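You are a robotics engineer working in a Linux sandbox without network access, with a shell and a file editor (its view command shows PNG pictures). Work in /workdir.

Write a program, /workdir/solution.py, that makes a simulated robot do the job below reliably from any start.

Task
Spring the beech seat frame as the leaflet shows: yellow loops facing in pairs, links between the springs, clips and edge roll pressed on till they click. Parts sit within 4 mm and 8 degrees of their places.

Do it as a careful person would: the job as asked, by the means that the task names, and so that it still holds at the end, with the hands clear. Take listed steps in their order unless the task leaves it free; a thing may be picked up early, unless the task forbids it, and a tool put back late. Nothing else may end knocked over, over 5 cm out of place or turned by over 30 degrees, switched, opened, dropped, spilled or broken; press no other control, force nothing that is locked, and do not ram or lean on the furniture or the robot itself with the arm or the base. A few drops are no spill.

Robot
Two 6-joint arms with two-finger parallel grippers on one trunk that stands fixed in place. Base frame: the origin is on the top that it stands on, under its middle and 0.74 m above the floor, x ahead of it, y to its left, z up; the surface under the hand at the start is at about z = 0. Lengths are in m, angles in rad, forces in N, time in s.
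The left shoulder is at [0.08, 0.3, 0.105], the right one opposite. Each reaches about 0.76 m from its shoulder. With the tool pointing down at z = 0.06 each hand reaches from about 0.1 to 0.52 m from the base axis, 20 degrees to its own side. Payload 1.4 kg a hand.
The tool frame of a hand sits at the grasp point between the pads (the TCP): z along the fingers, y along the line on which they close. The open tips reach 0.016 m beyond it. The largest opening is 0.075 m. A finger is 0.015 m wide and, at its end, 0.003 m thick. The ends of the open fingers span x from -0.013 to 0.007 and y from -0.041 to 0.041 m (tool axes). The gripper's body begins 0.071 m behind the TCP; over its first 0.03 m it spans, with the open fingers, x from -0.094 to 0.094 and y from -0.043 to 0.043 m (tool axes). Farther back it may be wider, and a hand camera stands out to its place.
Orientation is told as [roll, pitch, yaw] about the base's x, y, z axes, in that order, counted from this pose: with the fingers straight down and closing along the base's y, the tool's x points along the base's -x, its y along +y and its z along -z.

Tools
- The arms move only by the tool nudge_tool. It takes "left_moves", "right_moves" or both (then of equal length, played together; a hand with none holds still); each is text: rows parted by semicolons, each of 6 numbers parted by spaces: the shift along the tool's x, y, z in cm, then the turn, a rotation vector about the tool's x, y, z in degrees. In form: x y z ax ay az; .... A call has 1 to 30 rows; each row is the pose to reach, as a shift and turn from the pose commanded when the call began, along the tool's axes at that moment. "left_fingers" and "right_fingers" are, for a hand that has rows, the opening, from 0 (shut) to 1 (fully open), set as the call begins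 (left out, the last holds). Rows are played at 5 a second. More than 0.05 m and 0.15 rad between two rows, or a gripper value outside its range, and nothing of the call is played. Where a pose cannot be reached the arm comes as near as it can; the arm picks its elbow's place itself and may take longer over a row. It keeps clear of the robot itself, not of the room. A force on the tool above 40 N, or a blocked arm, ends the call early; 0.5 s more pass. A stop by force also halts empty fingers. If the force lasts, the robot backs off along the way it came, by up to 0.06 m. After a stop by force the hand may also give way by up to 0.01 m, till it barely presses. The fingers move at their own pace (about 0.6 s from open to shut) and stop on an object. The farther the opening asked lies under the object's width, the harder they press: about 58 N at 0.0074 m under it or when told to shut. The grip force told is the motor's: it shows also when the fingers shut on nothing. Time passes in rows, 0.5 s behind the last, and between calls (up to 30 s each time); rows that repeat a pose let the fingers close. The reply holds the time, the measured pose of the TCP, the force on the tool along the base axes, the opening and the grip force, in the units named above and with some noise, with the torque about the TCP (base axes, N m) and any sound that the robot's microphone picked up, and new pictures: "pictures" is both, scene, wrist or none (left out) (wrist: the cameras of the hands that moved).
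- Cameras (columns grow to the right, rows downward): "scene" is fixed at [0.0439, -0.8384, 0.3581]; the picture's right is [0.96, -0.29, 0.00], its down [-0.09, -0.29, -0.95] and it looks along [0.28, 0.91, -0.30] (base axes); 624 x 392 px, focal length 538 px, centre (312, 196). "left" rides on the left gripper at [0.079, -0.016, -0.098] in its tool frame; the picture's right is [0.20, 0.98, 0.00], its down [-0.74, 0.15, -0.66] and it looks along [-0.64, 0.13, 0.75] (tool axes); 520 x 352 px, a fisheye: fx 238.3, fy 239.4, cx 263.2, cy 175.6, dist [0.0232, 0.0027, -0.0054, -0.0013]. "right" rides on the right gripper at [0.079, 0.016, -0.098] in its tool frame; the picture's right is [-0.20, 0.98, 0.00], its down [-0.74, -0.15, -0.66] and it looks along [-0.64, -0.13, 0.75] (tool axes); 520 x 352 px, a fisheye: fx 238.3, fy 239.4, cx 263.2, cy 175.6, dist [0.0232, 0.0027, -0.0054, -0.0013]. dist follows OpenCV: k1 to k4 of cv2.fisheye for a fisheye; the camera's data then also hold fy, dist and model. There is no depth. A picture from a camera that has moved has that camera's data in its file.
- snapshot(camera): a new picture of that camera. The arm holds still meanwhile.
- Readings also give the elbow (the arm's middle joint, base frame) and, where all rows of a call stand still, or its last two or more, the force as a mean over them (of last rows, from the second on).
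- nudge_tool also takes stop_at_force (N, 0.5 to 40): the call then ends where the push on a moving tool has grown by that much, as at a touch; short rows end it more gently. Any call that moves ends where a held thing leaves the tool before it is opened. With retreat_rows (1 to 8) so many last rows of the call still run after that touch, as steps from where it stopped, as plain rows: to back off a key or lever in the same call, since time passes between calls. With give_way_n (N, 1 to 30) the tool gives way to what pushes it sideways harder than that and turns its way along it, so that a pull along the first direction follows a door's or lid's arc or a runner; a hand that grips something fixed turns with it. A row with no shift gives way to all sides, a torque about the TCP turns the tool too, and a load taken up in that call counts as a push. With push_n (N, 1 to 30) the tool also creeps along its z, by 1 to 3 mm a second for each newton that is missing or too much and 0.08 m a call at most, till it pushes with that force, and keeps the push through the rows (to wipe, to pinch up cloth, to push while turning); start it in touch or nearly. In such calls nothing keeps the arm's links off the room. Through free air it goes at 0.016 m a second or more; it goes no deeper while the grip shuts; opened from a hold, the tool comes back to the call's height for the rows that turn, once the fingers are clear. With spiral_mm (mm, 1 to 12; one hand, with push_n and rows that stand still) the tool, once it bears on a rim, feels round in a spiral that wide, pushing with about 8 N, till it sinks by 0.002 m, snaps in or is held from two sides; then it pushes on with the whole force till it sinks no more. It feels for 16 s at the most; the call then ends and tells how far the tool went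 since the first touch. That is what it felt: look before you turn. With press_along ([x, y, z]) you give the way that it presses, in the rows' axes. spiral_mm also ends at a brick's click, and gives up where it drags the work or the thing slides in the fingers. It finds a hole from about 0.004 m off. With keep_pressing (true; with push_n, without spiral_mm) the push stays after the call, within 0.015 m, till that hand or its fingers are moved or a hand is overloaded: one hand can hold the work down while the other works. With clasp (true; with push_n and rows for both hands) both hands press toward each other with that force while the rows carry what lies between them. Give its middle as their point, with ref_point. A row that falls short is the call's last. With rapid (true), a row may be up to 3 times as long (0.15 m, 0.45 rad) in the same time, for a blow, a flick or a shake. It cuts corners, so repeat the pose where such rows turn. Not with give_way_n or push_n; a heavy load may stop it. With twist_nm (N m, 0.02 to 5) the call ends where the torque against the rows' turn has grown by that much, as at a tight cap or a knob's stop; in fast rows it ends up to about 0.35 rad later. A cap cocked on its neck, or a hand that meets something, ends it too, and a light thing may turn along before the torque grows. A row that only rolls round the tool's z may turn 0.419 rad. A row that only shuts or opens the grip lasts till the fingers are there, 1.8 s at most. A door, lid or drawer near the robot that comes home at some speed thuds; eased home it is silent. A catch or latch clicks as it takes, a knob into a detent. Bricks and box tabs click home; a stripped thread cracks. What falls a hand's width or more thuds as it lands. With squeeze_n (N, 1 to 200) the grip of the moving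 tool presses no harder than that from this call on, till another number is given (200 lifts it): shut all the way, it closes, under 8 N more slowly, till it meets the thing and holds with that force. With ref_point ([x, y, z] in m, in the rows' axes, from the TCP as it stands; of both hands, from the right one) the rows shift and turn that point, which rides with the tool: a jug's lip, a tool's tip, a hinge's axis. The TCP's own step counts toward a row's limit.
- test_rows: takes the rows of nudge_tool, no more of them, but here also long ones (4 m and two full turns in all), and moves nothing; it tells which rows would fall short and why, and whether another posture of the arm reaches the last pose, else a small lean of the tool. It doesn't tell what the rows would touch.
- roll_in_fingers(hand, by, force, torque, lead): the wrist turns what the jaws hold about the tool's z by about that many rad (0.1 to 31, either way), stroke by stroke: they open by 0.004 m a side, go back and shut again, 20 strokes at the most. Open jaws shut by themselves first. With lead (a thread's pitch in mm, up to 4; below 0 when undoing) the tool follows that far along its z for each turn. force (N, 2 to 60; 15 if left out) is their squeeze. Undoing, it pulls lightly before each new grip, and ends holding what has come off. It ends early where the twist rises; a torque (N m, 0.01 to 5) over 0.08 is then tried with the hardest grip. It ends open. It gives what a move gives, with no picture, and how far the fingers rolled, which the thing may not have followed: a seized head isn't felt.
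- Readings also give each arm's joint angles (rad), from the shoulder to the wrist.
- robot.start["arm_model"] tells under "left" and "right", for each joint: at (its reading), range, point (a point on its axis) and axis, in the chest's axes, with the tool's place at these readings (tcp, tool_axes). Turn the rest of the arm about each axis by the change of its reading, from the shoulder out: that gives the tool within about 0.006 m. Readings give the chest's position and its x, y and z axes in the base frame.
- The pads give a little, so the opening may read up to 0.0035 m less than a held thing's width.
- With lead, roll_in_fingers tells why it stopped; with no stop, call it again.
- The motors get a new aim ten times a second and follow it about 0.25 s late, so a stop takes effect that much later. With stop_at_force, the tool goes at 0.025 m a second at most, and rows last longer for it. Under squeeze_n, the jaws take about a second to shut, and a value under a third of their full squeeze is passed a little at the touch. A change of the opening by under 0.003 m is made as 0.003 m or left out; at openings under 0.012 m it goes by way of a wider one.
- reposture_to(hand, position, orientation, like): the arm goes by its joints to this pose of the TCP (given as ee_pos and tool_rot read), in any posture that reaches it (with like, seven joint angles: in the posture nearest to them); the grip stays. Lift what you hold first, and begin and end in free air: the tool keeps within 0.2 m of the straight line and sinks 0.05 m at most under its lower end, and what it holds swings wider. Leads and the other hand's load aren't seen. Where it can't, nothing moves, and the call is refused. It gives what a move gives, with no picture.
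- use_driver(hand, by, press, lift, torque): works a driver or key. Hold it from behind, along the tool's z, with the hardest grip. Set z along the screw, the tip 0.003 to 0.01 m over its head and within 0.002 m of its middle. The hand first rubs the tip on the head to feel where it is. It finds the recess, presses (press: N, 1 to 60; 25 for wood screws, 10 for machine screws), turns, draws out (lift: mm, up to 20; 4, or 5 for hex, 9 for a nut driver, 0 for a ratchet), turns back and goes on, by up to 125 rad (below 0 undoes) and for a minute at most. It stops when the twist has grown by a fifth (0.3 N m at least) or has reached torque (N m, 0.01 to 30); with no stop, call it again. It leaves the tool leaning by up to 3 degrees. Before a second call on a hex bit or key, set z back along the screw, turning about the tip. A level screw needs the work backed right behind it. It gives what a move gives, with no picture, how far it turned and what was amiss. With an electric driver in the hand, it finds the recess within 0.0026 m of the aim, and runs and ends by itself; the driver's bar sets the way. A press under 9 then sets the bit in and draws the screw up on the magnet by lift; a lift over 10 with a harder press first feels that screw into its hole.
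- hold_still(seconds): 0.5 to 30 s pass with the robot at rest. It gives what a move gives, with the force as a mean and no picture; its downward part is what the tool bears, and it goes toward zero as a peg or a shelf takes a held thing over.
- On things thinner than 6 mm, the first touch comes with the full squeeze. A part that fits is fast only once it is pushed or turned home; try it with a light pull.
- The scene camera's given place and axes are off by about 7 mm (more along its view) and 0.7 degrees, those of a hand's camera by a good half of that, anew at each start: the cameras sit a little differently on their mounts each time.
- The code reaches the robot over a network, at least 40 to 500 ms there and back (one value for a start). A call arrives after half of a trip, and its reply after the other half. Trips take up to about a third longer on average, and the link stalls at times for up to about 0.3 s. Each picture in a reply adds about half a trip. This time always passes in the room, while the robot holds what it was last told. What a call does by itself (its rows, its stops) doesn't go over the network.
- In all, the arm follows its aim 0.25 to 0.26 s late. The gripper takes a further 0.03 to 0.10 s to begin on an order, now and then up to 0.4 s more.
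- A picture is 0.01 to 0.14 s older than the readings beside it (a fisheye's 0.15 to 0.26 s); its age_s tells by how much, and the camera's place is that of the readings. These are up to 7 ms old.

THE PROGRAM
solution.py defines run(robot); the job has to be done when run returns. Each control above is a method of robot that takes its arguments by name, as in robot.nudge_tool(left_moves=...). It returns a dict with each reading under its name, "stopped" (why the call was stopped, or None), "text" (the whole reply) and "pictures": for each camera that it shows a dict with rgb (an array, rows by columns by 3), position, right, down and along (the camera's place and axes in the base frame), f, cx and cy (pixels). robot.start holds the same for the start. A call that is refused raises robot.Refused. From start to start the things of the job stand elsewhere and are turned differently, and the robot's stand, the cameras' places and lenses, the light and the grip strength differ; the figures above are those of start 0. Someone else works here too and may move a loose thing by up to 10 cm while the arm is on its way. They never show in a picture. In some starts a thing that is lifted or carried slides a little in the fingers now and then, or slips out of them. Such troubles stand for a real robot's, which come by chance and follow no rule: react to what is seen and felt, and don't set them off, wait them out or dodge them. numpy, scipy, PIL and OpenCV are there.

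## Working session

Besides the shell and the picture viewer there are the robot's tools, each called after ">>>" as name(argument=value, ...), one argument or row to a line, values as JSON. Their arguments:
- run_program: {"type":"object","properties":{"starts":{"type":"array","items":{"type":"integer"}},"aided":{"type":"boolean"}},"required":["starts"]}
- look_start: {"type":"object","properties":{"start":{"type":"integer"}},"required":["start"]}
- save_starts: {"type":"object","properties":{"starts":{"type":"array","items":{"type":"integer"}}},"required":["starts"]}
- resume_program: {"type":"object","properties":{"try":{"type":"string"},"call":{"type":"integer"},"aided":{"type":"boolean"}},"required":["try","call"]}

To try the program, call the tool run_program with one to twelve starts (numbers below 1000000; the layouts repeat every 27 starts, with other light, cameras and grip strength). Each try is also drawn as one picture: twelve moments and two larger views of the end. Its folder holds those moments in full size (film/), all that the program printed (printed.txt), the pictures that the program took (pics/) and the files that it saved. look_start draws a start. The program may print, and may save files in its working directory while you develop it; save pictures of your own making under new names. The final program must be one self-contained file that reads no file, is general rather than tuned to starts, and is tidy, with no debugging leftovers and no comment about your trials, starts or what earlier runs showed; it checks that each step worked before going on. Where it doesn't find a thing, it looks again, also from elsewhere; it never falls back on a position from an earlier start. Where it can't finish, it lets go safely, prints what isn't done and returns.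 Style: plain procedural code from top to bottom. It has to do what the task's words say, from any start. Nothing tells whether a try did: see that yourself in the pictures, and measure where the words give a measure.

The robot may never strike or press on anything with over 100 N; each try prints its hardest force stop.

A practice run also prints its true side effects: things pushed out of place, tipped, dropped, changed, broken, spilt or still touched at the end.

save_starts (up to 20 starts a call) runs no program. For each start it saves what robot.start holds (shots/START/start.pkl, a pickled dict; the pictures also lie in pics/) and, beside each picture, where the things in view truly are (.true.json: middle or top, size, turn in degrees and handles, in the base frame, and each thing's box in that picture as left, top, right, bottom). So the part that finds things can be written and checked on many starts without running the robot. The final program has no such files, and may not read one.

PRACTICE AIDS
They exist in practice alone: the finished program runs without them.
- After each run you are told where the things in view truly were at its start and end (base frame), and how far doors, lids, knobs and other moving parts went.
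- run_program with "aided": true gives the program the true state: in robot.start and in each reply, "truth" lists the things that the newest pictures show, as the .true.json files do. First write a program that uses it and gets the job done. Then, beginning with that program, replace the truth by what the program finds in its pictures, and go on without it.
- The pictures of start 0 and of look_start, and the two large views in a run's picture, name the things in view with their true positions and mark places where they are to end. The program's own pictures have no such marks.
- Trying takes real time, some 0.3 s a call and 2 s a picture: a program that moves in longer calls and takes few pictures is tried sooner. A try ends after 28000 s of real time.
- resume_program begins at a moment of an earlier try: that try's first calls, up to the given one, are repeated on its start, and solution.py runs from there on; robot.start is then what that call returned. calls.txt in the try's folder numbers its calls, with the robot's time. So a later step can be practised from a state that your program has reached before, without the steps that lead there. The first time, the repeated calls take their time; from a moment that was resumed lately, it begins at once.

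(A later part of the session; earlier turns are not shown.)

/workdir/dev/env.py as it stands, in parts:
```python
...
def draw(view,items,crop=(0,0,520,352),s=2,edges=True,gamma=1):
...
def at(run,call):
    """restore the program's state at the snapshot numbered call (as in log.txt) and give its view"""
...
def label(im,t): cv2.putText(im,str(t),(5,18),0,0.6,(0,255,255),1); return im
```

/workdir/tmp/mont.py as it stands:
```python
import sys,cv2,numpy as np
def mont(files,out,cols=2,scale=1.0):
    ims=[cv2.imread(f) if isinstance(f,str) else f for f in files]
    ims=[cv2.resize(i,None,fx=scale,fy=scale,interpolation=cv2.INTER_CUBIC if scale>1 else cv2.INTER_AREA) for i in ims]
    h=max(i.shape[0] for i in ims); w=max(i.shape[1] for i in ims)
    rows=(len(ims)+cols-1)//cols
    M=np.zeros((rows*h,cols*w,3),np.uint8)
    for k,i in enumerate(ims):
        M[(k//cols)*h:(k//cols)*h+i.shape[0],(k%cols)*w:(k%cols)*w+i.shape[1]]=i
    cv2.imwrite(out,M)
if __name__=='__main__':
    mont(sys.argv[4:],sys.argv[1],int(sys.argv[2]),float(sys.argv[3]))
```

```bash
cd /workdir; cat src/d_calib.py src/e_plan.py src/f_move.py
```

```text
# ---------------------------------------------------------------- where the hands truly are

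# One Kalman filter holds, for each arm, six joint offsets and the errors of its base and its tool,
# and then the frame's x, y and yaw.
ARM_ERRORS = {'left': slice(0, 18), 'right': slice(18, 36)}
ARM_SPREAD = [0.04] * 6 + [0.012] * 3 + [0.02] * 3 + [0.001] * 3 + [0.005] * 3
BELIEF = dict(mean=np.zeros(39), covariance=np.diag(np.square(ARM_SPREAD * 2 + [1.0] * 3)))
ARMS = {side: dict(held=None) for side in SIDES}


def arm_errors(side, mean):
    errors = mean[ARM_ERRORS[side]]
    return errors[:6], shift(*BASE[side]) @ from_vector(errors[6:12]) @ shift(*-BASE[side]), from_vector(errors[12:])


def true_tool(side, q, mean=None):
    """Pose of the TCP at these joint readings."""
    offsets, base, tool = arm_errors(side, BELIEF['mean'] if mean is None else mean)
    return base @ forward(side, q + offsets) @ tool


def joints_for(side, tools):
    """Joint readings at which the TCP truly has these poses."""
    offsets, base, tool = arm_errors(side, BELIEF['mean'])
    return inverse(side, inv(base) @ tools @ inv(tool)) - offsets


def frame_pose():
    return flat(*BELIEF['mean'][-3:])


def doubt_frame(metres, radians):
    BELIEF['covariance'][-3:, -3:] += np.diag(np.square([metres, metres, radians]))


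def aim(view):
    """Give a view its camera's pose by the present belief."""
    view['tool'] = true_tool(view['side'], view['q'])
    view['camera'] = view['tool'] @ ARMS[view['side']]['mount']
    return view


def learn(view, found):
    """Update the belief from a fit of the frame about the camera; False where it doesn't agree."""
    side, seen = view['side'], inv(view['camera']) @ found['pose']
    noise = found['covariance'] + np.diag(np.square([0.0005] * 3 + [0.002] * 3))
    prior, covariance = BELIEF['mean'], BELIEF['covariance']
    mean = prior
    for _ in range(3):
        misses = np.array([to_vector(seen @ inv(flat(*m[-3:])) @ true_tool(side, view['q'], m) @ ARMS[side]['mount'])
                           for m in np.r_[[mean], mean + 1e-5 * np.eye(39)]])
        slopes = (misses[1:] - misses[0]).T / 1e-5
        surprise, weights = slopes @ (mean - prior) - misses[0], np.linalg.inv(slopes @ covariance @ slopes.T + noise)
        gain = covariance @ slopes.T @ weights
        mean = prior + gain @ surprise
    log('learn', side, 'chi %.1f' % (surprise @ weights @ surprise), 'share %.2f' % found['share'], found['seen'])  # dev
    if surprise @ weights @ surprise > 45:
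        return False
    BELIEF.update(mean=mean, covariance=covariance - gain @ slopes @ covariance)
    return True


# ---------------------------------------------------------------- choosing arm and grasp

HOVER, NEVER = 0.035, 100.0
HAND = np.r_[border(0.096, 0.045, -0.068), border(0.104, 0.045, -0.1), border(0.04, 0.077, -0.06) - (0.032, 0, 0)]


def opening_for(width):
    return min(width + 0.014, 0.075)


def finger_points(width):
    """Points on the outer edges of both fingers."""
    levels = np.array([0.0158, 0.012, 0.006, 0, -0.01, -0.025, -0.04])
    front, _, outer, back, heel = (np.interp(-levels, -FINGER[:, 0], column) for column in FINGER.T[1:])
    return np.concatenate([np.c_[x, side * (width / 2 + y), levels] for side in (-1, 1) for x, y in ((front, outer), (back, heel))])


def grasps_of(shape):
    """The ways to hold a part: the tool's pose on it, the width held, and a penalty."""
    grasps = []
    for yaw, width, penalty in shape['grips']:
        for half in (0, np.pi):
            for lean in np.radians(np.arange(-40, 46, 5)):
                tool = turn(2, yaw + half) @ turn(1, -lean) @ TOOL_DOWN @ shift(0.001, 0, -0.009)
                tool[2, 3] += shape['tips'] - apply(tool, finger_points(width))[:, 2].min()
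                grasps.append(dict(tool=tool, width=width, penalty=penalty + (lean / 0.6) ** 2))
    return grasps


def to_cells(points):
    return (points[..., :2] - MAP_CORNER) / CELL


def solids(shape):
    return shape['pieces'] if 'pieces' in shape else [shape['line'][k:k + 5] + WIRE * UP for k in range(0, 196, 4)]


def relief(things):
    """Height map of these things and of the robot's columns and mast."""
    heights = np.zeros(MAP_POINTS.shape[:2], np.float32)
    pieces = [apply(pose, corners) for shape, pose in things for corners in solids(shape)]
    pieces += [ring(*BASE[side][:2], 0.17, 0.062) for side in SIDES] + [ring(0, 0, 0.6, 0.06)]
    for corners in sorted(pieces, key=lambda corners: corners[:, 2].max()):
        cv2.fillConvexPoly(heights, cv2.convexHull(np.round(to_cells(corners)).astype(np.int32)), corners[:, 2].max())
    return cv2.dilate(heights, np.ones((3, 3), np.uint8))


def height_under(heights, points):
    cells = np.clip(np.round(to_cells(points)).astype(int), 0, np.array(heights.shape[::-1]) - 1)
    return heights[cells[..., 1], cells[..., 0]]


def clearance(heights, poses, points):
    """For each pose, the least height of its points over a map."""
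    points = points @ poses[..., :3, :3].swapaxes(-1, -2) + poses[..., None, :3, 3]
    return (points[..., 2] - height_under(heights, points)).min(-1)


def effort(poses, grasps, heights, unknown):
    """How awkward each grasp is at each of a part's poses, as an array by arm, pose and grasp."""
    costs = np.zeros((2, len(poses), len(grasps)))
    for k, grasp in enumerate(grasps):
        tools = np.array(poses) @ grasp['tool']
        hand = np.r_[HAND, finger_points(opening_for(grasp['width']))]
        room = clearance(heights, tools, hand)
        costs[:, :, k] = (grasp['penalty'] + NEVER * (room < 0.001) + ramp(clearance(heights, tools, HAND), 0.012, 0)
                          + 3 * ramp(clearance(unknown, tools, hand), 0, -0.03))
        for arm, side in enumerate(SIDES):
            spare = np.minimum(margin(joints_for(side, tools)), margin(joints_for(side, shift(z=HOVER) @ tools)) + 0.03)
            costs[arm, :, k] += NEVER * (spare < 0.07) + ramp(spare, 0.3, 0.07)
    return costs


def alike(shape, pose):
    """The poses in which a part looks the same."""
    return [pose @ turn(2, yaw) for yaw in np.arange(0, 6, shape['period'])]


def route(shape, source, target, heights, unknown, stops=()):
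    """The best way to carry a part to a target: directly, or else the first leg by way of one of the stops."""
    grasps, targets = grasps_of(shape), alike(shape, target)
    targets += [pose for stop in stops for pose in alike(shape, stop)]
    costs, ends = effort([source] + targets, grasps, heights, unknown), round(2 * np.pi / shape['period'])
    total = costs[:, :1] + costs[:, 1:]
    onward = (costs[:, 1 + ends:] + costs[:, 1:1 + ends].min(1, keepdims=True)).min((0, 2))
    total[:, ends:] += 2.5 + onward[:, None]
    arm, end, grasp = np.unravel_index(np.argmin(total), total.shape)
    return dict(cost=total.min(), side=SIDES[arm], grasp=grasps[grasp], target=targets[end], direct=end < ends)


def free_places(shape, heights, unknown):
    """Poses on the bare table where a part could be set down."""
    poses = np.array([flat(*place) for place in RANDOM.uniform((0.1, -0.7, -np.pi), (0.55, 0.7, np.pi), (4000, 3))])
    half = np.abs(np.concatenate(solids(shape))).max(0)
    footprint = np.concatenate([border(*(half[:2] + 0.02) * scale, 0.001, 60) for scale in (1, 0.6, 0.2)])
    return poses[clearance(np.maximum(heights, unknown), poses, footprint) > 0][:400]


# ---------------------------------------------------------------- moving

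SESSION = {}
PLAY = np.array([5, 13, 10, 8, 8, 7]) * 1e-3  # how far friction holds each joint behind its aim
STIFFNESS = np.array([80, 80, 80, 10, 10, 10])
CARRY = 0.125


def read_pose(reply, side):
    pose = shift(*reply[side + '_ee_pos'])
    pose[:3, :3] = Rotation.from_euler('xyz', reply[side + '_tool_rot']).as_matrix()
    return pose @ TOOL_DOWN


def note(reply):
    SESSION['reply'] = reply
    SESSION['heard'] += reply['text']
    for side, arm in ARMS.items():
        arm.update(q=inverse(side, read_pose(reply, side)), width=reply[side + '_grip_width'])
    return reply


def tool_now(side):
    return true_tool(side, ARMS[side]['q'])


def anchor(side):
    """Order the present posture outright, so that the arm's aim is known again."""
    pose = forward(side, ARMS[side]['q']) @ TOOL_DOWN
    ARMS[side].update(command=ARMS[side]['q'], adrift=False)
    note(SESSION['robot'].reposture_to(hand=side, position=list(pose[:3, 3]), like=SESSION['reply'][side + '_joint angles'],
                                       orientation=list(Rotation.from_matrix(pose[:3, :3]).as_euler('xyz'))))


def rows_needed(poses, step):
    steps = np.array([to_vector(inv(a) @ b) for a, b in zip(poses, poses[1:])])
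    return max(1, int(np.ceil(len(steps) * max(length(steps[:, :3]).max(), length(steps[:, 3:]).max() / 3) / step)))


def play(side, commands, opening=None, **options):
    """Send joint aims as rows; False where the robot cut the move short."""
    arm, rows = ARMS[side], []
    for before, after in zip([arm['command'], *commands], commands):
        count = rows_needed([forward(side, q) for q in np.linspace(before, after, 3)], 0.047)
        rows += list(np.linspace(before, after, count + 1)[1:])
    if opening is not None:
        options[side + '_fingers'] = opening / 0.075
    for first in range(0, len(rows), 30):
        start, part = inv(forward(side, arm['command'])), rows[first:first + 30]
        moves = [to_vector(start @ forward(side, q)) * np.repeat([100, 180 / np.pi], 3) for q in part]
        options[side + '_moves'] = '; '.join(' '.join(f'{number:.4f}' for number in move) for move in moves)
        reply = note(SESSION['robot'].nudge_tool(**options))
        arm['command'] = part[-1]
        if reply['stopped'] or 'out of reach' in reply['text']:
            arm.update(command=arm['q'], adrift=True)
            return False
    return True


def follow(side, path, **options):
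    """Run through postures, with each joint's aim leading by as much as its friction holds it back."""
    last, commands = ARMS[side]['q'], []
    lead = np.clip(ARMS[side]['command'] - last, -2 * PLAY, 2 * PLAY)
    for q in path:
        way = np.sign(q - last) * (np.abs(q - last) > 0.0007)
        lead = np.where((way != 0) & (lead * way < 0.5 * PLAY), way * PLAY, lead)
        last = np.where(way != 0, q, last)
        commands.append(np.clip(last + lead, JOINT_LOW, JOINT_HIGH))
    return play(side, commands + commands[-1:], **options)


def slide(side, goal, step=0.008, **options):
    """Move the tool along a straight line."""
    start = tool_now(side)
    change, count = to_vector(inv(start) @ goal), rows_needed([start, goal], step)
    poses = np.array([start @ from_vector(change * (k + 1) / count) for k in range(count)])
    return follow(side, joints_for(side, poses), **options)


def settle(side, goal, tolerance=0.0007):
    """Move to a pose and correct until the readings agree with it."""
    for _ in range(3):
        miss = to_vector(inv(goal) @ tool_now(side))
        log('  settle', (miss * 1e3).round(1))  # dev
        if length(miss[:3]) < tolerance and length(miss[3:]) < 8 * tolerance:
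            break
        if not slide(side, goal):
            return False
    return True


def to_polar(side, pose):
    """Heading, radius and height about the arm's base, then the tool's roll, pitch and yaw from that heading."""
    x, y = pose[:2, 3] - BASE[side][:2]
    roll, pitch, yaw = Rotation.from_matrix((pose @ TOOL_DOWN)[:3, :3]).as_euler('xyz')
    return np.array([np.arctan2(y, x), np.hypot(x, y), pose[2, 3], roll, pitch, wrap(yaw - np.arctan2(y, x))])


def from_polar(side, polar):
    heading, radius, height, roll, pitch, yaw = polar
    return flat(*BASE[side][:2], heading) @ flat(radius, 0, yaw, height) @ turn(1, pitch) @ turn(0, roll) @ TOOL_DOWN


def posture_near(side, polar):
    """Joint readings for a polar pose, drawn in where the arm is too short."""
    for less in np.arange(0, 0.3, 0.005):
        q = joints_for(side, from_polar(side, polar - less * np.eye(6)[1]))
        if q[2] > ELBOW_BEND + 0.22:
            break
    return np.clip(q, JOINT_LOW + 0.03, JOINT_HIGH - 0.03)


def travel(side, goal, **options):
    """Rise, draw in, swing round over everything, reach out and come down."""
    ends = [to_polar(side, tool_now(side)), to_polar(side, goal)]
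    high = [np.r_[end[:2], max(end[2], CARRY), end[3:]] for end in ends]
    drawn = [np.r_[end[0], np.clip(end[1], 0.22, 0.33), end[2:]] for end in high]
    corners = [ends[0], high[0], *(drawn if length((ends[0] - ends[1])[[0, 5]]) > 0.15 else ()), high[1], ends[1]]
    legs = []
    for before, after in zip(corners, corners[1:]):
        count = rows_needed([from_polar(side, polar) for polar in np.linspace(before, after, 5)], 0.04 if legs else 0.025)
        legs.append([posture_near(side, polar) for polar in np.linspace(before, after, count + 1)[1:]])
    if ARMS[side]['adrift']:
        if not follow(side, legs.pop(0)):
            return False
        anchor(side)
    return follow(side, [q for leg in legs for q in leg], **options)


def set_fingers(side, opening):
    return play(side, [ARMS[side]['command']] * 5, opening)


def park(side):
    if to_polar(side, tool_now(side))[0] * MIRROR[side] > -0.8:
        travel(side, from_polar(side, (-MIRROR[side], 0.25, 0.16, 0, 0, 0)))


def take_turn(side):
    """Get the other arm out of this one's way."""
    park(SIDES[1 - SIDES.index(side)])


def pushing(side, q, point, force):
    """How far the joints' aims must lead for the hand to push down on a point with a force."""
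    wrench = np.r_[-UP, np.cross(point - true_tool(side, q)[:3, 3], -UP)] * force
    return jacobian(side, q).T @ wrench / STIFFNESS


def look(side):
    picture, arm = SESSION['robot'].snapshot(camera=side)['pictures'][side], ARMS[side]
    arm['q'] = inverse(side, camera_pose(picture) @ inv(arm['nominal']))
    view = aim(dict(make_view(picture, None), side=side, q=arm['q']))
    view['blind'] = blind_spot(view, view['tool'], arm['width'])
    return view
```

```bash
cd /workdir; cat src/g_world.py src/h_handle.py src/z_main.py
```

```text
# ---------------------------------------------------------------- finding things

# A part has a shape and a pose on what it rests on: the table, the board, the frame, or the 'left' or 'right' hand.
PARTS = []
WORLD = dict(board=None, unknown=None)
COUNTS = ((SPRING, 4), (LINK, 4), (ROLL, 1))
CLIP_BODY = dict(CLIP, pieces=CLIP['pieces'][:1])
WIDE, NARROW = (12, 9, 6, 4, 3, 2, 2), (5, 3, 2, 2)
LYING = (0.005, 0.005, 0.002, 0.006, 0.006, 0.06)


def where(part):
    rest = part['rest']
    base = tool_now(rest) if rest in SIDES else frame_pose() if rest == 'frame' else WORLD['board'] if rest == 'board' else np.eye(4)
    return base @ part['pose']


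def things(but=None):
    """Shapes and poses of the parts."""
    return [(part['shape'], where(part)) for part in PARTS if part is not but]


def heights_without(part):
    fixtures = [(FRAME, frame_pose())] + [(BOARD, WORLD['board'])] * (WORLD['board'] is not None)
    return relief(fixtures + things(part))


def apart(a, b):
    return length(a[:2, 3] - b[:2, 3])


def find_mount(side, picture):
    """Where the camera sits on the hand, from the open fingers in its picture."""
    nominal = inv(read_pose(SESSION['reply'], side)) @ camera_pose(picture)
    view = make_view(picture, nominal)
    view['blind'] = blank(view)
    view['blind'][245:] = 1
    found = fit([view], finger_shape(ARMS[side]['width']), np.eye(4), [0.004] * 6, reaches=(16, *WIDE), about=nominal)
    log('mount', side, round(found['share'], 2), to_vector(found['pose']) * 1e3)  # dev
    ARMS[side].update(nominal=nominal, mount=inv(found['pose']) @ nominal)


def fit_frame(view, guess):
    return fit([view], FRAME, guess, [0.012] * 3 + [0.04] * 3, things(), WIDE, about=view['camera'])


def worth(found):
    return found['seen'] * found['share'] ** 2


def hunt_frame(view):
    """Fits of the frame wherever this view shows something like it, either way round."""
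    matches = [best_match(view, FRAME, spot) for spot in spots(view, FRAME)]
    return [fit_frame(view, pose @ flip) for pose, score in matches if score > 0.15 for flip in (np.eye(4), flat(0, -0.02, np.pi))]


def sight_frame(view):
    """The frame's pose as this view shows it, or None. The arm's errors are learnt from it as well."""
    found = fit_frame(aim(view), frame_pose())
    if found['share'] < 0.75:
        others = [other for other in hunt_frame(view) if abs(wrap(yaw_of(other['pose']) - BELIEF['mean'][-1])) < 0.7]
        found = max([found] + others, key=worth)
    if found['share'] < 0.72 or found['seen'] < 150:
        log('no frame', round(found['share'], 2), found['seen'])  # dev
        return None
    seen = inv(view['camera']) @ found['pose']
    if not learn(view, found):
        doubt_frame(0.05, 0.2)
        if not learn(view, found):
            return None
    return aim(view)['camera'] @ seen


def sightings(view, shape):
    """Fits of all things of a shape that lie on the table in this view."""
    finds = []
    for spot in spots(view, shape):
        pose, score = best_match(view, shape, spot)
        if score > 0.45:
            finds.append(dict(fit([view], shape, pose, LYING, reaches=NARROW), score=score))
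    return [found for found in finds if found['share'] > 0.55]


def distinct(finds, known, count):
    """The best finds that are neither one another nor at known poses."""
    poses = []
    for found in sorted(finds, key=lambda found: -found['score'] * found['share']):
        if len(poses) < count and all(apart(found['pose'], other) > 0.025 for other in poses + known):
            log('  found', to_vector(found['pose'])[[0, 1, 5]].round(3), round(found['score'], 2), round(found['share'], 2))  # dev
            poses.append(found['pose'])
    return poses


def vantage(side, point, roll):
    """A tool pose from which the camera has a point well in view."""
    yaw = np.arctan2(*(point - BASE[side][:2])[::-1]) + roll
    polar = to_polar(side, flat(*point, yaw, CARRY) @ shift(-0.09) @ TOOL_DOWN)
    return from_polar(side, np.r_[polar[0], np.clip(polar[1], 0.2, 0.4), polar[2:5], np.clip(polar[5], -1.8, 1.8)])


def survey():
    """Views of the whole table from high up, taken by the two hands in turn."""
    tour = [(55, -90), (0, -90), (-45, -90), (-40, 0), (30, 0)]
    views = []
    for k in range(len(tour)):
        for side, first in zip(SIDES, (0, 2)):
            heading, roll = -MIRROR[side] * np.radians(tour[(first + k) % len(tour)])
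            radius, height, lean = (0.25, 0.43, 0.38) if roll else (0.17, 0.37, 0)
            wrist = flat(*BASE[side][:2], heading) @ shift(radius, 0, height) @ turn(1, -0.38) @ turn(2, roll) @ turn(1, lean)
            travel(side, wrist @ TOOL_DOWN @ shift(*WRIST_TO_TCP), opening=0.075)
            views.append(look(side))
    return views


def calibrate(views):
    """Find the frame and learn both arms' errors from it; the views gain some close ones."""
    finds = [found for view in views for found in hunt_frame(view)]
    if not finds or max(finds, key=worth)['share'] < 0.7:
        return False
    pose = max(finds, key=worth)['pose']
    BELIEF['mean'][-3:] = *pose[:2, 3], yaw_of(pose)
    for view in views:
        sight_frame(view)
    for side in SIDES:
        take_turn(side)
        for roll in (-1.3, 0, 1.3):
            travel(side, vantage(side, frame_pose()[:2, 3], roll))
            views.append(look(side))
            sight_frame(views[-1])
    return True


def take_stock(views):
    """Note the parts that the views show, and what else rises from the table."""
    for view in views:
        aim(view)
    for shape, count in COUNTS:
        finds = [found for view in views for found in sightings(view, shape)]
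        PARTS.extend(dict(shape=shape, pose=pose, rest='table') for pose in distinct(finds, [], count))
    boards = [found for view in views for found in sightings(view, BOARD) if apart(found['pose'], frame_pose()) > 0.2]
    for pose in distinct(boards, [], 1):
        WORLD['board'] = pose
        PARTS.extend(dict(shape=CLIP, pose=slot, rest='board') for slot in SLOTS)
    bare = np.max([overhead(view, 'table', 0) for view in views], axis=0) > 0
    known = cv2.dilate(heights_without(None), np.ones((15, 15), np.uint8)) > 0
    WORLD['unknown'] = np.clip(1.7 * CELL * (cv2.distanceTransform((~(bare | known)).astype(np.uint8), cv2.DIST_L2, 3) - 2), 0, 0.26)


# ---------------------------------------------------------------- handling one part

PAD = shift(0, 0, 0.009)


def level(pose):
    return flat(*pose[:2, 3], yaw_of(pose))


def track(view, shape, guess, known=()):
    """The pose of a thing on the table: near where it was, or else wherever else the view shows it."""
    found = fit([view], shape, level(guess), LYING, reaches=WIDE[1:])
    log('track', shape['name'], round(found['share'], 2), found['seen'], round(agreement(view, shape, found['pose']), 2), (to_vector(inv(guess) @ found['pose']) * 1e3).round(1))  # dev
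    if found['share'] > 0.6 and found['seen'] > 25 and agreement(view, shape, found['pose']) > 0.05:
        return found['pose']
    poses = [pose for pose in distinct(sightings(view, shape), list(known), 4) if apart(pose, guess) < 0.14]
    poses = [pose for nearest in sorted(poses, key=lambda pose: apart(pose, guess))[:1] for pose in alike(shape, nearest)]
    return min(poses, key=lambda pose: abs(yaw_of(inv(guess) @ pose)), default=None)


def relocate(part, view):
    """A resting part's pose as a close view shows it, or None."""
    if part['rest'] == 'table':
        pose = track(view, part['shape'], part['pose'], [pose for shape, pose in things(part) if shape is part['shape']])
        part['pose'] = part['pose'] if pose is None else level(pose)
        return pose
    if part['rest'] == 'board':
        bodies = [(apply(clip['pose'], CLIP['pieces'][0]), 'white') for clip in PARTS if clip['rest'] == 'board']
        base = track(view, dict(BOARD, details=bodies), WORLD['board'])
        WORLD['board'] = WORLD['board'] if base is None else level(base)
    else:
        base = sight_frame(view)
    if base is None:
        return None
    shape = CLIP_BODY if part['shape'] is CLIP else part['shape']
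    spread = [0.0005] * 3 + [0.01] * 3 if part['rest'] == 'board' else [0.002] * 3 + [0.03] * 3
    found = fit([view], shape, base @ part['pose'], spread, reaches=NARROW)
    log('relocate', round(found['share'], 2), found['seen'], (to_vector(inv(base @ part['pose']) @ found['pose']) * 1e3).round(1))  # dev
    return found['pose'] if found['share'] > 0.4 else None


def check_hold(part, view):
    """Bring the held part's pose in the hand up to date; False where it isn't seen there."""
    tool = view['tool']
    found = fit([view], part['shape'], tool @ part['gripped'], (0.002, 0.0005, 0.0005, 0.008, 0.02, 0.008), reaches=NARROW, about=tool @ PAD)
    log('held', round(found['share'], 2), found['seen'], (to_vector(inv(tool @ PAD) @ found['pose'] @ inv(part['gripped']) @ PAD) * 1e3).round(1))  # dev
    if found['share'] > 0.4:
        part['pose'] = inv(tool) @ found['pose']
    return found['share'] > 0.4


def pick(part, side, grasp):
    """Take a part and lift it clear."""
    opening, planned = opening_for(grasp['width']), where(part)
    if not travel(side, shift(z=HOVER) @ planned @ grasp['tool'], opening=opening):
        return False
    for height in (0.014, 0):
        pose = relocate(part, look(side))
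        if pose is None or apart(pose, planned) > 0.02:
            return False
        settle(side, shift(z=height) @ pose @ grasp['tool'], 0.001)
    pose = relocate(part, look(side))
    if pose is None:
        return False
    off = to_vector(inv(PAD) @ inv(tool_now(side)) @ pose @ grasp['tool'] @ PAD)
    set_fingers(side, 0)
    log('PICK', part['shape']['name'], side, 'off', (off * 1e3).round(1), 'width', ARMS[side]['width'], SESSION['reply'][side + '_grip_force'])  # dev
    gripped = PAD @ from_vector(off * (1, 0, 1, 0, 1, 0)) @ inv(PAD) @ inv(grasp['tool'])
    part.update(rest=side, pose=gripped, gripped=gripped)
    return slide(side, shift(z=HOVER) @ tool_now(side), 0.01)


def misfit(shape, pose, target):
    """How far the part's ends stand sideways from their places."""
    points = np.concatenate(solids(shape))
    ends = points[np.r_[points[:, :2].argmin(0), points[:, :2].argmax(0)]] * 0.7
    return length((apply(pose, ends) - apply(target, ends))[:, :2]).max()


def press(part, side, force):
    """Push the held part straight down with a force, and ease off again."""
    start = ARMS[side]['command']
    lead = pushing(side, ARMS[side]['q'], where(part)[:3, 3], force)
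    play(side, [start + lead * share for share in (0.25, 0.5, 0.75, 1, 1, 1)])
    log('PRESS', force, SESSION['reply'].get(side + '_mean force'), 'z', round(where(part)[2, 3] * 1e3, 1))  # dev
    play(side, [start + lead * share for share in (0.6, 0.3, 0)])


def let_go(side, width):
    set_fingers(side, min(width + 0.009, 0.075))
    slide(side, shift(z=HOVER) @ tool_now(side), 0.01)


def insert(part, side, seat, grasp, home=True):
    """Set the held part into its seat on the frame."""
    shape = part['shape']
    travel(side, shift(z=shape['entry'] + 0.015) @ frame_pose() @ seat @ inv(part['pose']))
    for attempt in range(4):
        for _ in range(4):
            view = look(side)
            frame = sight_frame(view)
            if frame is None or not check_hold(part, view):
                return False
            target = frame @ seat
            above = where(part)[2, 3] - target[2, 3] - shape['entry']
            log('ALIGN', round(misfit(shape, where(part), target) * 1e3, 1), (to_vector(inv(target) @ where(part)) * 1e3).round(1))  # dev
            if 0.0005 < above < 0.006 and misfit(shape, where(part), target) < 0.001:
                break
            settle(side, shift(z=shape['entry'] + 0.003) @ target @ inv(part['pose']))
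        goal = target @ inv(part['pose'])
        slide(side, shift(z=max(shape['entry'] - 0.006, -0.001)) @ goal, 0.002)
        log('DOWN1', (to_vector(inv(target) @ where(part)) * 1e3).round(1), ARMS[side]['command'] - ARMS[side]['q'])  # dev
        press(part, side, 3)
        log('DOWN2', (to_vector(inv(target) @ where(part)) * 1e3).round(1))  # dev
        if where(part)[2, 3] - target[2, 3] < shape['entry'] - 0.0025:
            break
        look(side)  # dev
        slide(side, shift(z=shape['entry'] + 0.004) @ goal)
    else:
        return False
    slide(side, goal, 0.003)
    log('DOWN3', (to_vector(inv(target) @ where(part)) * 1e3).round(1), ARMS[side]['command'] - ARMS[side]['q'])  # dev
    for force in (4, 8, 14, 20, 28) if shape['force'] and home else (3,):
        press(part, side, force)
    log('DOWN4', (to_vector(inv(target) @ where(part)) * 1e3).round(1))  # dev
    part.update(pose=inv(frame) @ where(part), rest='frame')
    let_go(side, grasp['width'])
    doubt_frame(0.001, 0.005)
    if home:
        part['pose'] = seat
    return relocate(part, look(side)) is not None


def lay_down(part, side, target, grasp):
    goal = target @ inv(part['pose'])
    travel(side, shift(z=0.02) @ goal)
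    slide(side, shift(z=-0.001) @ goal, 0.004)
    part.update(pose=level(where(part)), rest='table')
    let_go(side, grasp['width'])
    return True


# ---------------------------------------------------------------- the job

def next_move(shape, seats):
    """Which part goes to which of these seats next, and how; the most awkward pairing comes first."""
    parts = [part for part in PARTS if part['shape'] is shape and not part.get('done')]
    maps = [heights_without(part) for part in parts]
    frame, unknown = frame_pose(), WORLD['unknown']
    ways = [[route(shape, where(part), frame @ seat, heights, unknown) for seat in seats] for part, heights in zip(parts, maps)]
    costs = np.minimum([[way['cost'] for way in row] for row in ways], 6) - [[part['rest'] == 'frame'] for part in parts]
    pairs = list(zip(*linear_sum_assignment(costs)))
    k, n = max(pairs, key=lambda pair: costs[pair] + 10 * parts[pair[0]].get('relayed', 0))
    way = ways[k][n]
    if way['cost'] > 3 and not parts[k].get('relayed'):
        stops = [frame @ seat for seat in seats if seat is not seats[n]] if shape is CLIP else free_places(shape, maps[k], unknown)
        way = route(shape, where(parts[k]), frame @ seats[n], maps[k], unknown, stops)
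    return parts[k], n, way


def run(robot):
    SESSION.update(robot=robot, heard='')
    note(robot.start)
    for side in SIDES:
        find_mount(side, robot.start['pictures'][side])
        anchor(side)
    views = survey()
    calibrate(views)
    take_stock(views)
    for shape, seats in STEPS:
        seats = list(seats)
        for _ in range(2 * len(seats) + 2):
            if not seats:
                break
            part, n, way = next_move(shape, seats)
            side, grasp = way['side'], way['grasp']
            log('=====', shape['name'], side, 'cost %.1f' % way['cost'], way['direct'], 'width', grasp['width'], 'lean %.0f' % np.degrees(np.arcsin(-grasp['tool'][2, 0])), to_vector(where(part))[[0, 1, 5]].round(3), seats[n][:2, 3])  # dev
            if way['cost'] > NEVER:
                return
            seat = inv(frame_pose()) @ way['target']
            take_turn(side)
            if not pick(part, side, grasp):
                log('PICK FAILED')
                if part['rest'] in SIDES:
                    return
                continue
            if way['direct'] or shape is CLIP:
                if not insert(part, side, seat, grasp, way['direct']):
                    log('INSERT FAILED')
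                    if part['rest'] in SIDES:
                        return
            else:
                lay_down(part, side, way['target'], grasp)
            part['relayed'] = not way['direct']
            if way['direct']:
                part['done'] = True
                seats.pop(n)
    for side in SIDES:
        park(side)
```

```bash
cd /workdir; cat dev/rec.py dev/runs.py dev/env.py; cat tmp/w1.py; cat build.sh; ls runs; ls runs/017_start0 | head -20
```

```text
# ---- dev recorder (never part of the final program)
import pickle as _pk, builtins as _bi, traceback as _tb, copy as _cp
_LOG = open('log.txt', 'w')
DUMP = dict(views=[])
def log(*a):
    with np.printoptions(precision=4, suppress=True, linewidth=200):
        _bi.print('[%d]' % len(_CALLS), *a, file=_LOG, flush=True)
_CALLS = []
def _strip(r):
    r = dict(r)
    r['pictures'] = {c: {k: v for k, v in p.items() if k != 'rgb'} for c, p in r.get('pictures', {}).items()}
    return r
def _state():
    return _cp.deepcopy((BELIEF, ARMS_light(), [dict(p, shape=p['shape']['name']) for p in PARTS], WORLD['board']))
def ARMS_light(): return {s: {k: v for k, v in a.items() if k != 'held'} for s, a in ARMS.items()}
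class _Rec:
    def __init__(s, robot):
        s._r = robot; s.start = robot.start; s.Refused = robot.Refused
    def __getattr__(s, name):
        def call(**kw):
            if name == 'snapshot': DUMP['views'].append((len(_CALLS) + 1, _state()))
            try:
                r = getattr(s._r, name)(**kw)
            except s._r.Refused as e:
                _CALLS.append((name, kw, {'refused': str(e)})); log('REFUSED', name, e); raise
            _CALLS.append((name, kw, _strip(r)))
            if name != 'snapshot':
                extra = [l for l in r['text'].split('\n') if not l.startswith(('time', 'left_', 'right_', 'chest', 'left joints', 'right joints'))]
                if extra or r.get('stopped'): log('TEXT', extra, r.get('stopped'))
            return r
        return call
_inner_run = run
def run(robot):
    rec = _Rec(robot)
    try:
        _inner_run(rec)
    except Exception:
        log(_tb.format_exc()); _bi.print('CRASH', _tb.format_exc()[-600:])
    finally:
        DUMP['end'] = _state(); DUMP['unknown'] = WORLD['unknown']
        if 'cal' in DUMP: del DUMP['cal']
        _pk.dump((_strip(robot.start), _CALLS, DUMP), open('calls.pkl', 'wb'))
import glob,pickle,re,os,cv2,numpy as np
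def folder(run):
    g=sorted(glob.glob('/workdir/runs/%s*'%run)); return g[0]
def load(run):
    """start reply, calls [(name,kw,reply)], dump; each picture dict gets 'file'"""
    d=folder(run); s,C,D=pickle.load(open(d+'/calls.pkl','rb'))
    files={c:[f for f in sorted(glob.glob(d+'/pics/*_%s.png'%c),key=lambda f:int(os.path.basename(f).split('_')[0]))] for c in('left','right','scene')}
    need={c:sum(c in r.get('pictures',{}) for n,k,r in C) for c in files}
    for c,p in s['pictures'].items(): p['file']=files[c][0] if files[c] else None
    k={c:len(files[c])-need[c] for c in files}
    for n,kw,r in C:
        for c,p in r.get('pictures',{}).items(): p['file']=files[c][k[c]]; k[c]+=1
    return s,C,D
def pic(p): return dict(p,rgb=cv2.imread(p['file'])[...,::-1].copy())
def named(run):
    s,C,D=load(run); out={}
    for l in open(folder(run)+'/log.txt'):
        m=re.match(r'\[(\d+)\] SNAP (\S+) (\S+)',l)
        if m:
            i=int(m[1])-1; last=next(C[j][2] for j in range(i,-1,-1) if 'left_ee_pos' in C[j][2])
            out[m[2]]=dict(C[i][2]['pictures'][m[3]],side=m[3],reading=last,truth=C[i][2].get('truth'))
    return out
import sys,glob,pickle,os,time
sys.path.insert(0,'/workdir/dev'); sys.path.insert(0,'/workdir/tmp')
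for _f in sorted(glob.glob('/workdir/src/*.py')): exec(compile(open(_f).read(),_f,'exec'))
from mont import mont
import runs
np.set_printoptions(precision=2,suppress=True,linewidth=200)
def read_pose(r,side):
    pose=shift(*r[side+'_ee_pos']); pose[:3,:3]=Rotation.from_euler('xyz',r[side+'_tool_rot']).as_matrix(); return pose@TOOL_DOWN
def old(run):
    out={}
    for n,c,r,l in pickle.load(open(f'/workdir/runs/{run}/log.pkl','rb')):
        if c!='both': out[n]=dict(r['pictures'][c],side=c,reading=l,truth=r.get('truth'))
    return out
def draw(view,items,crop=(0,0,520,352),s=2,edges=True,gamma=1):
    im=(view['rgb'][crop[1]:crop[3],crop[0]:crop[2],::-1]/255)**gamma*255
    im=cv2.resize(im.astype(np.uint8),None,fx=s,fy=s,interpolation=cv2.INTER_CUBIC)
    for it in items:
        shape,pose=it[:2]; clear=clear_pixels(view,it[2] if len(it)>2 else ())
        P,px,n,c=edge_model(view,shape,pose,clear,True)
        if len(P)<3: continue
        o,w=find_edges(view,px,n,c,2,clear)
        for p,oo,ww in zip(px,o,w):
            u,v=np.round((p-crop[:2]+.5)*s-.5).astype(int)
            col=(0,255,0) if ww>0.3 and abs(oo)<0.5 else (0,255,255) if ww>0.3 and abs(oo)<1 else (255,0,255) if ww>0.3 else (0,0,255)
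            if 0<=u<im.shape[1]-1 and 0<=v<im.shape[0]-1: im[v:v+1+(s>1.4),u:u+1+(s>1.4)]=col
    return im
def mount_of(p,width=0.075):
    M=inv(read_pose(p['reading'],p['side']))@camera_pose(p); v=make_view(p,M); v['blind']=blank(v); v['blind'][245:]=1
    X=fit([v],finger_shape(width),np.eye(4),[.004]*3+[.004]*3,reaches=(16,12,9,6,4,3,2,2),about=M)['pose']; return inv(X)@M
def start_pic(st,h): return dict(st['pictures'][h],side=h,reading=st)
def tview(p,M,T=None):
    T=read_pose(p['reading'],p['side']) if T is None else T
    v=make_view(p,T@M); v['tool']=T; v['blind']=blind_spot(v,T,p['reading'][p['side']+'_grip_width']); return v
def shapefit(make,x,items,sig,reaches=(4,3,2,2,2,2),spread=[.004]*3+[.05]*3):
    """items: [view,pose,covers]; x in mm"""
    from scipy.spatial import cKDTree
    x=np.array(x,float); n=len(x)
    def res(v,X,x,E):
        P,px,nn,c=edge_model(v,make(x*1e-3),X,np.ones((352,520),np.uint8),True); i=cKDTree(px).query(E)[1]; return ((E-px[i])*nn[i]).sum(1)
    for reach in reaches:
        N=n+6*len(items); H=np.eye(N)*1e-9; g=np.zeros(N); R=[]
        for k,(v,X,cov) in enumerate(items):
            cl=clear_pixels(v,cov); P,px,nn,c=edge_model(v,make(x*1e-3),X,cl,True); o,w=find_edges(v,px,nn,c,reach,cl); E=(px+nn*o[:,None])[w>0.4]
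            sl=slice(n+6*k,n+6*k+6); H[sl,sl]+=np.diag(1/np.array(spread)**2)
            if len(E)<10: continue
            r=res(v,X,x,E); J=np.zeros((len(r),N)); R.append(r)
            for j in range(n): d=np.eye(n)[j]*0.3; J[:,j]=(res(v,X,x+d,E)-res(v,X,x-d,E))/0.6
            for j in range(6): d=np.eye(6)[j]*(3e-4 if j<3 else 5e-3); J[:,n+6*k+j]=(res(v,X@from_vector(d),x,E)-res(v,X@from_vector(-d),x,E))/2/d[j]
            w=1/(1+(r/(reach/4))**2); H+=J.T*w@J; g-=J.T*w@r
        H[:n,:n]+=np.diag(1/np.array(sig,float)**2); d=np.linalg.solve(H,g); x=x+d[:n]
        for k,it in enumerate(items): it[1]=it[1]@from_vector(d[n+6*k:n+6*k+6])
    print('fit',x,'+-',np.sqrt(np.diag(np.linalg.inv(H))[:n]),'res',np.median(np.abs(np.concatenate(R)))); return x
def recentre(v,X,mid,colour,rad=45):
    c=project(v,apply(X,np.array(mid))); yy,xx=np.indices((352,520))
    for _ in range(4):
        m=(v['colours'][colour]>0.6)&(np.hypot(xx-c[0],yy-c[1])<rad)&(v['blind']==0); c=np.array([xx[m].mean(),yy[m].mean()])
    import cam
    d=v['camera'][:3,:3]@cam.ray_c(dict(f=v['focal'][0],fy=v['focal'][1],cx=v['centre'][0],cy=v['centre'][1],dist=v['dist']),c)
    p=apply(X,np.array(mid)); e=v['camera'][:3,3]; return shift(*(e+d*length(p-e)-p))@X

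def log(*a): print(*a)
def setup(st):
    for h in SIDES:
        p=start_pic(st,h); p=p if 'rgb' in p else runs.pic(p)
        ARMS[h]['nominal']=inv(read_pose(st,h))@camera_pose(p); ARMS[h]['mount']=mount_of(p)
def cview(p):
    h=p['side']; v=make_view(p,None); v.update(side=h,q=inverse(h,camera_pose(p)@inv(ARMS[h]['nominal']))); aim(v)
    v['blind']=blind_spot(v,v['tool'],p['reading'][h+'_grip_width']); return v
SH={S['name']:S for S in(SPRING,CLIP,LINK,ROLL)}
_R={}
def at(run,call):
    """restore the program's state at the snapshot numbered call (as in log.txt) and give its view"""
    if run not in _R: _R[run]=runs.load(run)
    s,C,D=_R[run]; i,(B,A,P,b)=[x for x in D['views'] if x[0]<=call][-1]
    import copy; B,A,P=copy.deepcopy((B,A,P))
    BELIEF.update(B); WORLD.update(board=b,unknown=D['unknown']); PARTS[:]=[dict(p,shape=SH[p['shape']]) for p in P]
    for h in SIDES: ARMS[h].update(A[h])
    side=C[i-1][1]['camera']; p=runs.pic(C[i-1][2]['pictures'][side])
    class R:
        def snapshot(s,camera): return dict(pictures={side:p})
    SESSION['robot']=R(); v=look(side); v['call']=i; return v
def label(im,t): cv2.putText(im,str(t),(5,18),0,0.6,(0,255,255),1); return im
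exec(open('/workdir/dev/env.py').read())
ims=[]
for c in (40,46,69,73):
    v=at('017',c); p=min([p for p in PARTS if p['shape'] is SPRING],key=lambda p:apart(where(p),v['tool']))
    f=fit([v],SPRING,where(p),LYING,reaches=WIDE[1:]); ims.append(label(draw(v,[(SPRING,f['pose'])],s=1.9,crop=(10,30,510,250)),c))
    ims.append(cv2.resize((np.dstack([v['colours']['wire']]*3)[30:250,10:510]*255).astype(np.uint8),None,fx=1.9,fy=1.9))
mont(ims,'tmp/m.png',2,1)
#!/bin/sh
# dev build: program + recorder
cd /workdir; cat src/*.py dev/rec.py > solution.py; python3 -c "import ast;ast.parse(open('solution.py').read())"
002_start1
004_start0
005_start27
005_start54
005_start81
006_start81
007_start81
008_start2
008_start81
009_start0
009_start1
009_start2
009_start3
009_start4
009_start9
010_start81
011_start0
011_start11
011_start2
011_start3
011_start4
012_start0
012_start11
012_start2
012_start3
012_start4
013_start81
014_start81
015_start81
016_start0
017_start0
calls.pkl
calls.txt
film
film.png
log.txt
pics
printed.txt
solution.py
```

View /workdir/start0/pics/000_scene.png

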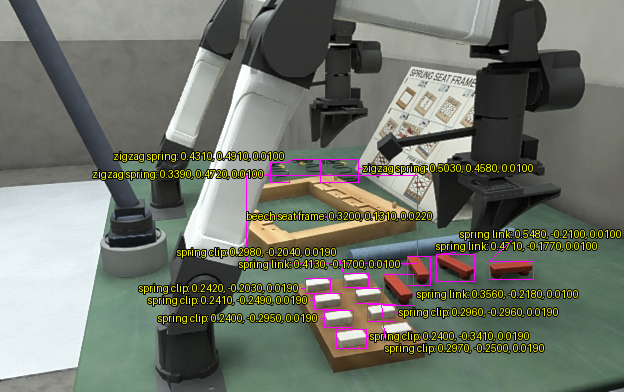

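```bash
cd /workdir; wc runs/017_start0/log.txt; sed -n 30,140p runs/017_start0/log.txt | cut -c1-170; cat runs/017_start0/calls.txt | sed -n 1,12p | cut -c1-200; tail -2 runs/017_start0/calls.txt | cut -c1-200
```

```text
  389  3857 20487 runs/017_start0/log.txt
[40] track spring 0.48 178 0.42 [ 0.9  0.3 -2.7 -0.9  0.6 -8.9]
[40] PICK FAILED
[40] ===== spring left cost 2.3 True width 0.0285 lean -20 [ 0.248  0.482 -0.109] [0.031 0.   ]
[42] track spring 0.47 173 0.47 [ 0.4  0.7 -3.6 -0.8  0.9 -6.6]
[42]   found [ 0.248  0.482 -0.116] 0.72 0.56
[42]   settle [  7.8   2.8 -20.9   4.3  -1.9  -3. ]
[43]   settle [-1.   0.6  1.2  2.3 -1.4 -6.3]
[44]   settle [-1.4  0.4  2.1 -6.8 -0.9 -2.7]
[46] track spring 0.41 150 0.55 [ 0.7  0.9 -4.3  2.5 -0.4  4.8]
[46] PICK FAILED
[46] ===== spring left cost 2.2 True width 0.0285 lean -20 [ 0.248  0.482 -0.116] [0.031 0.   ]
[48] track spring 0.48 177 0.32 [-0.6  0.2 -4.4 -5.1 -1.9  2.9]
[48] PICK FAILED
[48] ===== spring left cost 2.2 True width 0.0285 lean -20 [ 0.248  0.482 -0.116] [0.031 0.   ]
[50] track spring 0.52 194 0.38 [-0.7  1.  -3.8 -0.4 -1.5  1.8]
[50]   found [ 0.248  0.483 -0.113] 0.72 0.59
[50]   settle [  5.4   6.  -21.9   0.1  -9.6   1.6]
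[51]   settle [ -2.1   0.9   4.1 -13.4  -9.8  -2. ]
[52]   settle [ 0.8 -0.8 -1.1  5.2  4.3 -1.4]
[54] track spring 0.37 136 0.44 [ 0.4 -0.1 -3.8  3.6 -0.4 -2.1]
[54] PICK FAILED
[54] ===== spring left cost 2.2 True width 0.0285 lean -20 [ 0.248  0.483 -0.113] [0.031 0.   ]
[56] track spring 0.49 182 0.28 [-0.1 -0.4 -4.1 -6.3 -1.1  0.7]
[56]   found [ 0.248  0.484 -0.109] 0.71 0.6
[56]   settle [  6.5   2.9 -22.4 -11.4  -4.6   4. ]
[57]   settle [-1.5  1.4  2.  -8.9 -7.3 -2.8]
[58]   settle [ 0.3 -2.8 -1.1 14.   3.6 -0.5]
[60] track spring 0.41 150 0.53 [ 0.8 -1.4 -5.   1.3 -0.4 -5.4]
[60] PICK FAILED
[60] ===== spring left cost 2.3 True width 0.0285 lean -20 [ 0.248  0.484 -0.109] [0.031 0.   ]
[62] track spring 0.5 185 0.36 [ 0.  -0.5 -3.7 -1.7 -1.1 -4.7]
[62]   found [ 0.248  0.483 -0.113] 0.72 0.56
[62]   settle [  6.5   3.6 -20.9   0.6  -1.8  -7.1]
[63]   settle [ -2.4   2.2   4.6 -17.8  -3.6  -7.2]
[64]   settle [ 0.8  1.4  0.5  0.3  0.2 -4. ]
[66] track spring 0.4 144 0.5 [ 0.4  0.2 -3.8  3.1 -1.2 -0.1]
[66] PICK FAILED
[66] ===== spring left cost 0.0 True width 0.0285 lean -0 [0.333 0.482 0.045] [-0.031  0.   ]
[69] track spring 0.86 328 0.25 [-0.4 -1.2  0.6 -5.1  1.  -9. ]
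[69]   settle [  3.6  -0.2 -18.4  -1.3   3.4  -6.7]
[70]   settle [ 2.6 -2.2  4.1  5.4 14.   6.4]
[71]   settle [ 0.3  0.1  1.1  2.1  4.3 -4.6]
[73] track spring 0.73 280 -0.83 [ 1.9  1.4  1.2  4.7 -3.8  0.9]
[73] PICK FAILED
[73] ===== spring left cost 0.0 True width 0.0285 lean -0 [0.333 0.481 0.036] [-0.031  0.   ]
[75] track spring 0.85 335 0.11 [ 0.8  2.3  0.6  4.2 -2.8  5.9]
[75]   settle [  2.   -1.7 -20.1   7.1   2.2   4.6]
[76]   settle [ 2.2 -1.1  1.   5.  12.2 -1.6]
[77]   settle [ 0.3 -1.   1.5  5.4  1.1  5.3]
[79] track spring 0.77 295 -1.0 [-0.2  0.3  1.6  6.2 -1.9 -0.9]
[79] PICK FAILED
[79] ===== spring left cost 0.0 True width 0.0285 lean -0 [0.333 0.483 0.042] [-0.031  0.   ]
[81] track spring 0.89 346 0.13 [ 0.   0.2  0.8  4.2 -3.6 -0.6]
[81]   settle [  0.9  -0.2 -19.9   8.7   1.9  -0.2]
[82]   settle [ 1.5 -1.5  1.9  9.8  8.8 -2.3]
[83]   settle [ 0.4  1.   0.7 -4.5  6.3  7.9]
[85] track spring 0.76 288 -0.97 [ 0.1  0.   1.4  4.4 -3.1  1.5]
[85] PICK FAILED
[85] ===== spring left cost 0.0 True width 0.0285 lean -0 [0.333 0.483 0.041] [-0.031  0.   ]
[87] track spring 0.85 330 0.24 [ 1.  -1.6  0.8  3.9 -3.2 -5.4]
[87]   settle [  2.3  -1.7 -20.    9.8   7.3  -1.4]
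[88]   settle [ 1.  -1.1  2.3  4.5 12.6  4.4]
[89]   settle [ 0.2  0.2  2.8  3.1  3.7 -2.7]
[91] track spring 0.77 296 -0.97 [-0.3  0.2  1.5  5.9 -2.1 -0.2]
[91] PICK FAILED
[91] ===== spring left cost 0.0 True width 0.0285 lean -0 [0.334 0.482 0.036] [-0.031  0.   ]
[93] track spring 0.87 345 0.17 [-1.   1.8  0.7  4.7 -1.7  5.7]
[93]   settle [ -2.2  -0.3 -21.8   7.2   2.4   2.9]
[94]   settle [ 2.9 -0.1  2.3  1.5  9.4 -5.9]
[95]   settle [-0.8  0.2 -2.4  1.8 -0.9  7. ]
[97] track spring 0.76 288 -0.86 [ 0.9 -1.   1.4  6.7 -1.5 -2.5]
[97] PICK FAILED
[97] ===== spring left cost 0.0 True width 0.0285 lean -0 [0.333 0.484 0.041] [-0.031  0.   ]
[99] track spring 0.87 337 0.22 [ 0.  -0.3  0.7  3.8 -2.5 -0.4]
[99]   settle [  1.1   0.3 -22.8  10.9   5.4  -2.3]
[100]   settle [ 2.4 -1.8  3.1  2.5 12.   0.7]
[101]   settle [-0.8  0.7 -1.   2.8 -3.1  1.6]
[103] track spring 0.74 283 -0.96 [ 0.8 -0.4  1.4  6.6 -4.  -1.3]
[103] PICK FAILED
[103] ===== clip right cost 2.6 True width 0.016 lean 35 [ 0.313 -0.242  0.017] [-0.031  -0.1103]
[106] track board 0.74 607 -0.17 [ 5.2  2.4  0.6  7.5  5.  -8.4]
[106] PICK FAILED
[106] ===== clip right cost 2.6 True width 0.016 lean 35 [ 0.313 -0.242  0.017] [-0.031  -0.1103]
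[108] track board 0.75 635 -0.17 [ 5.1  2.7  0.6  6.7  5.5 -3.9]
[108] PICK FAILED
[108] ===== clip right cost 2.6 True width 0.016 lean 35 [ 0.313 -0.242  0.017] [-0.031  -0.1103]
[110] track board 0.75 612 -0.17 [ 5.2  2.7  0.3  7.6  5.3 -4.6]
[110] PICK FAILED
[110] ===== clip right cost 2.6 True width 0.016 lean 35 [ 0.313 -0.242  0.017] [-0.031  -0.1103]
[112] track board 0.74 615 -0.17 [ 5.3  2.2  0.5  5.4  4.2 -4.9]
[112] PICK FAILED
[112] ===== clip right cost 2.6 True width 0.016 lean 35 [ 0.313 -0.242  0.017] [-0.031  -0.1103]
[114] track board 0.74 612 -0.17 [ 5.   2.6  0.5  6.9  5.4 -4.5]
[114] PICK FAILED
[114] ===== clip right cost 2.6 True width 0.016 lean 35 [ 0.313 -0.242  0.017] [-0.031  -0.1103]
[116] track board 0.74 615 -0.17 [ 5.2  2.2  0.5  5.8  4.8 -4.9]
[116] PICK FAILED
[116] ===== clip right cost 2.6 True width 0.016 lean 35 [ 0.313 -0.242  0.017] [-0.031  -0.1103]
[118] track board 0.73 622 -0.17 [ 5.4  2.7  0.3  7.6  6.  -4. ]
[118] PICK FAILED
[118] ===== clip right cost 2.6 True width 0.016 lean 35 [ 0.313 -0.242  0.017] [-0.031  -0.1103]
[120] track board 0.73 604 -0.17 [ 5.   2.5  0.5  6.6  4.8 -5.4]
[120] PICK FAILED
[120] ===== clip right cost 2.6 True width 0.016 lean 35 [ 0.313 -0.242  0.017] [-0.031  -0.1103]
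[122] track board 0.74 618 -0.17 [4.9 3.4 0.3 6.6 5.5 0. ]
[122] PICK FAILED
[122] ===== clip right cost 2.6 True width 0.016 lean 35 [ 0.313 -0.242  0.017] [-0.031  -0.1103]
[124] track board 0.75 624 -0.17 [ 5.2  3.4  0.5  6.2  4.  -1.6]
[124] PICK FAILED
[124] ===== clip right cost 2.6 True width 0.016 lean 35 [ 0.313 -0.242  0.017] [-0.031  -0.1103]
[126] track board 0.76 622 -0.17 [ 5.7  2.8  0.3  6.7  5.2 -5. ]
1 0.8 s reposture_to
2 1.6 s reposture_to
3 5.6 s nudge_tool
4 5.7 s snapshot
5 11.3 s nudge_tool
6 11.4 s snapshot
7 14.8 s nudge_tool
8 14.9 s snapshot
9 19.7 s nudge_tool
10 19.8 s snapshot
11 22.8 s nudge_tool
12 22.9 s snapshot
343 518.0 s snapshot
344 524.5 s nudge_tool
```

```bash
cd /workdir; cat > tmp/w2.py <<'E'
exec(open('/workdir/dev/env.py').read())
ims=[]
for c in (40,46,69,73):
    v=at('017',c)
    ims.append(label(draw(v,[],s=1.5,crop=(0,0,520,290)),c))
mont(ims,'tmp/m.png',2,1)
E
python3 tmp/w2.py
```

```text
(no output)
```

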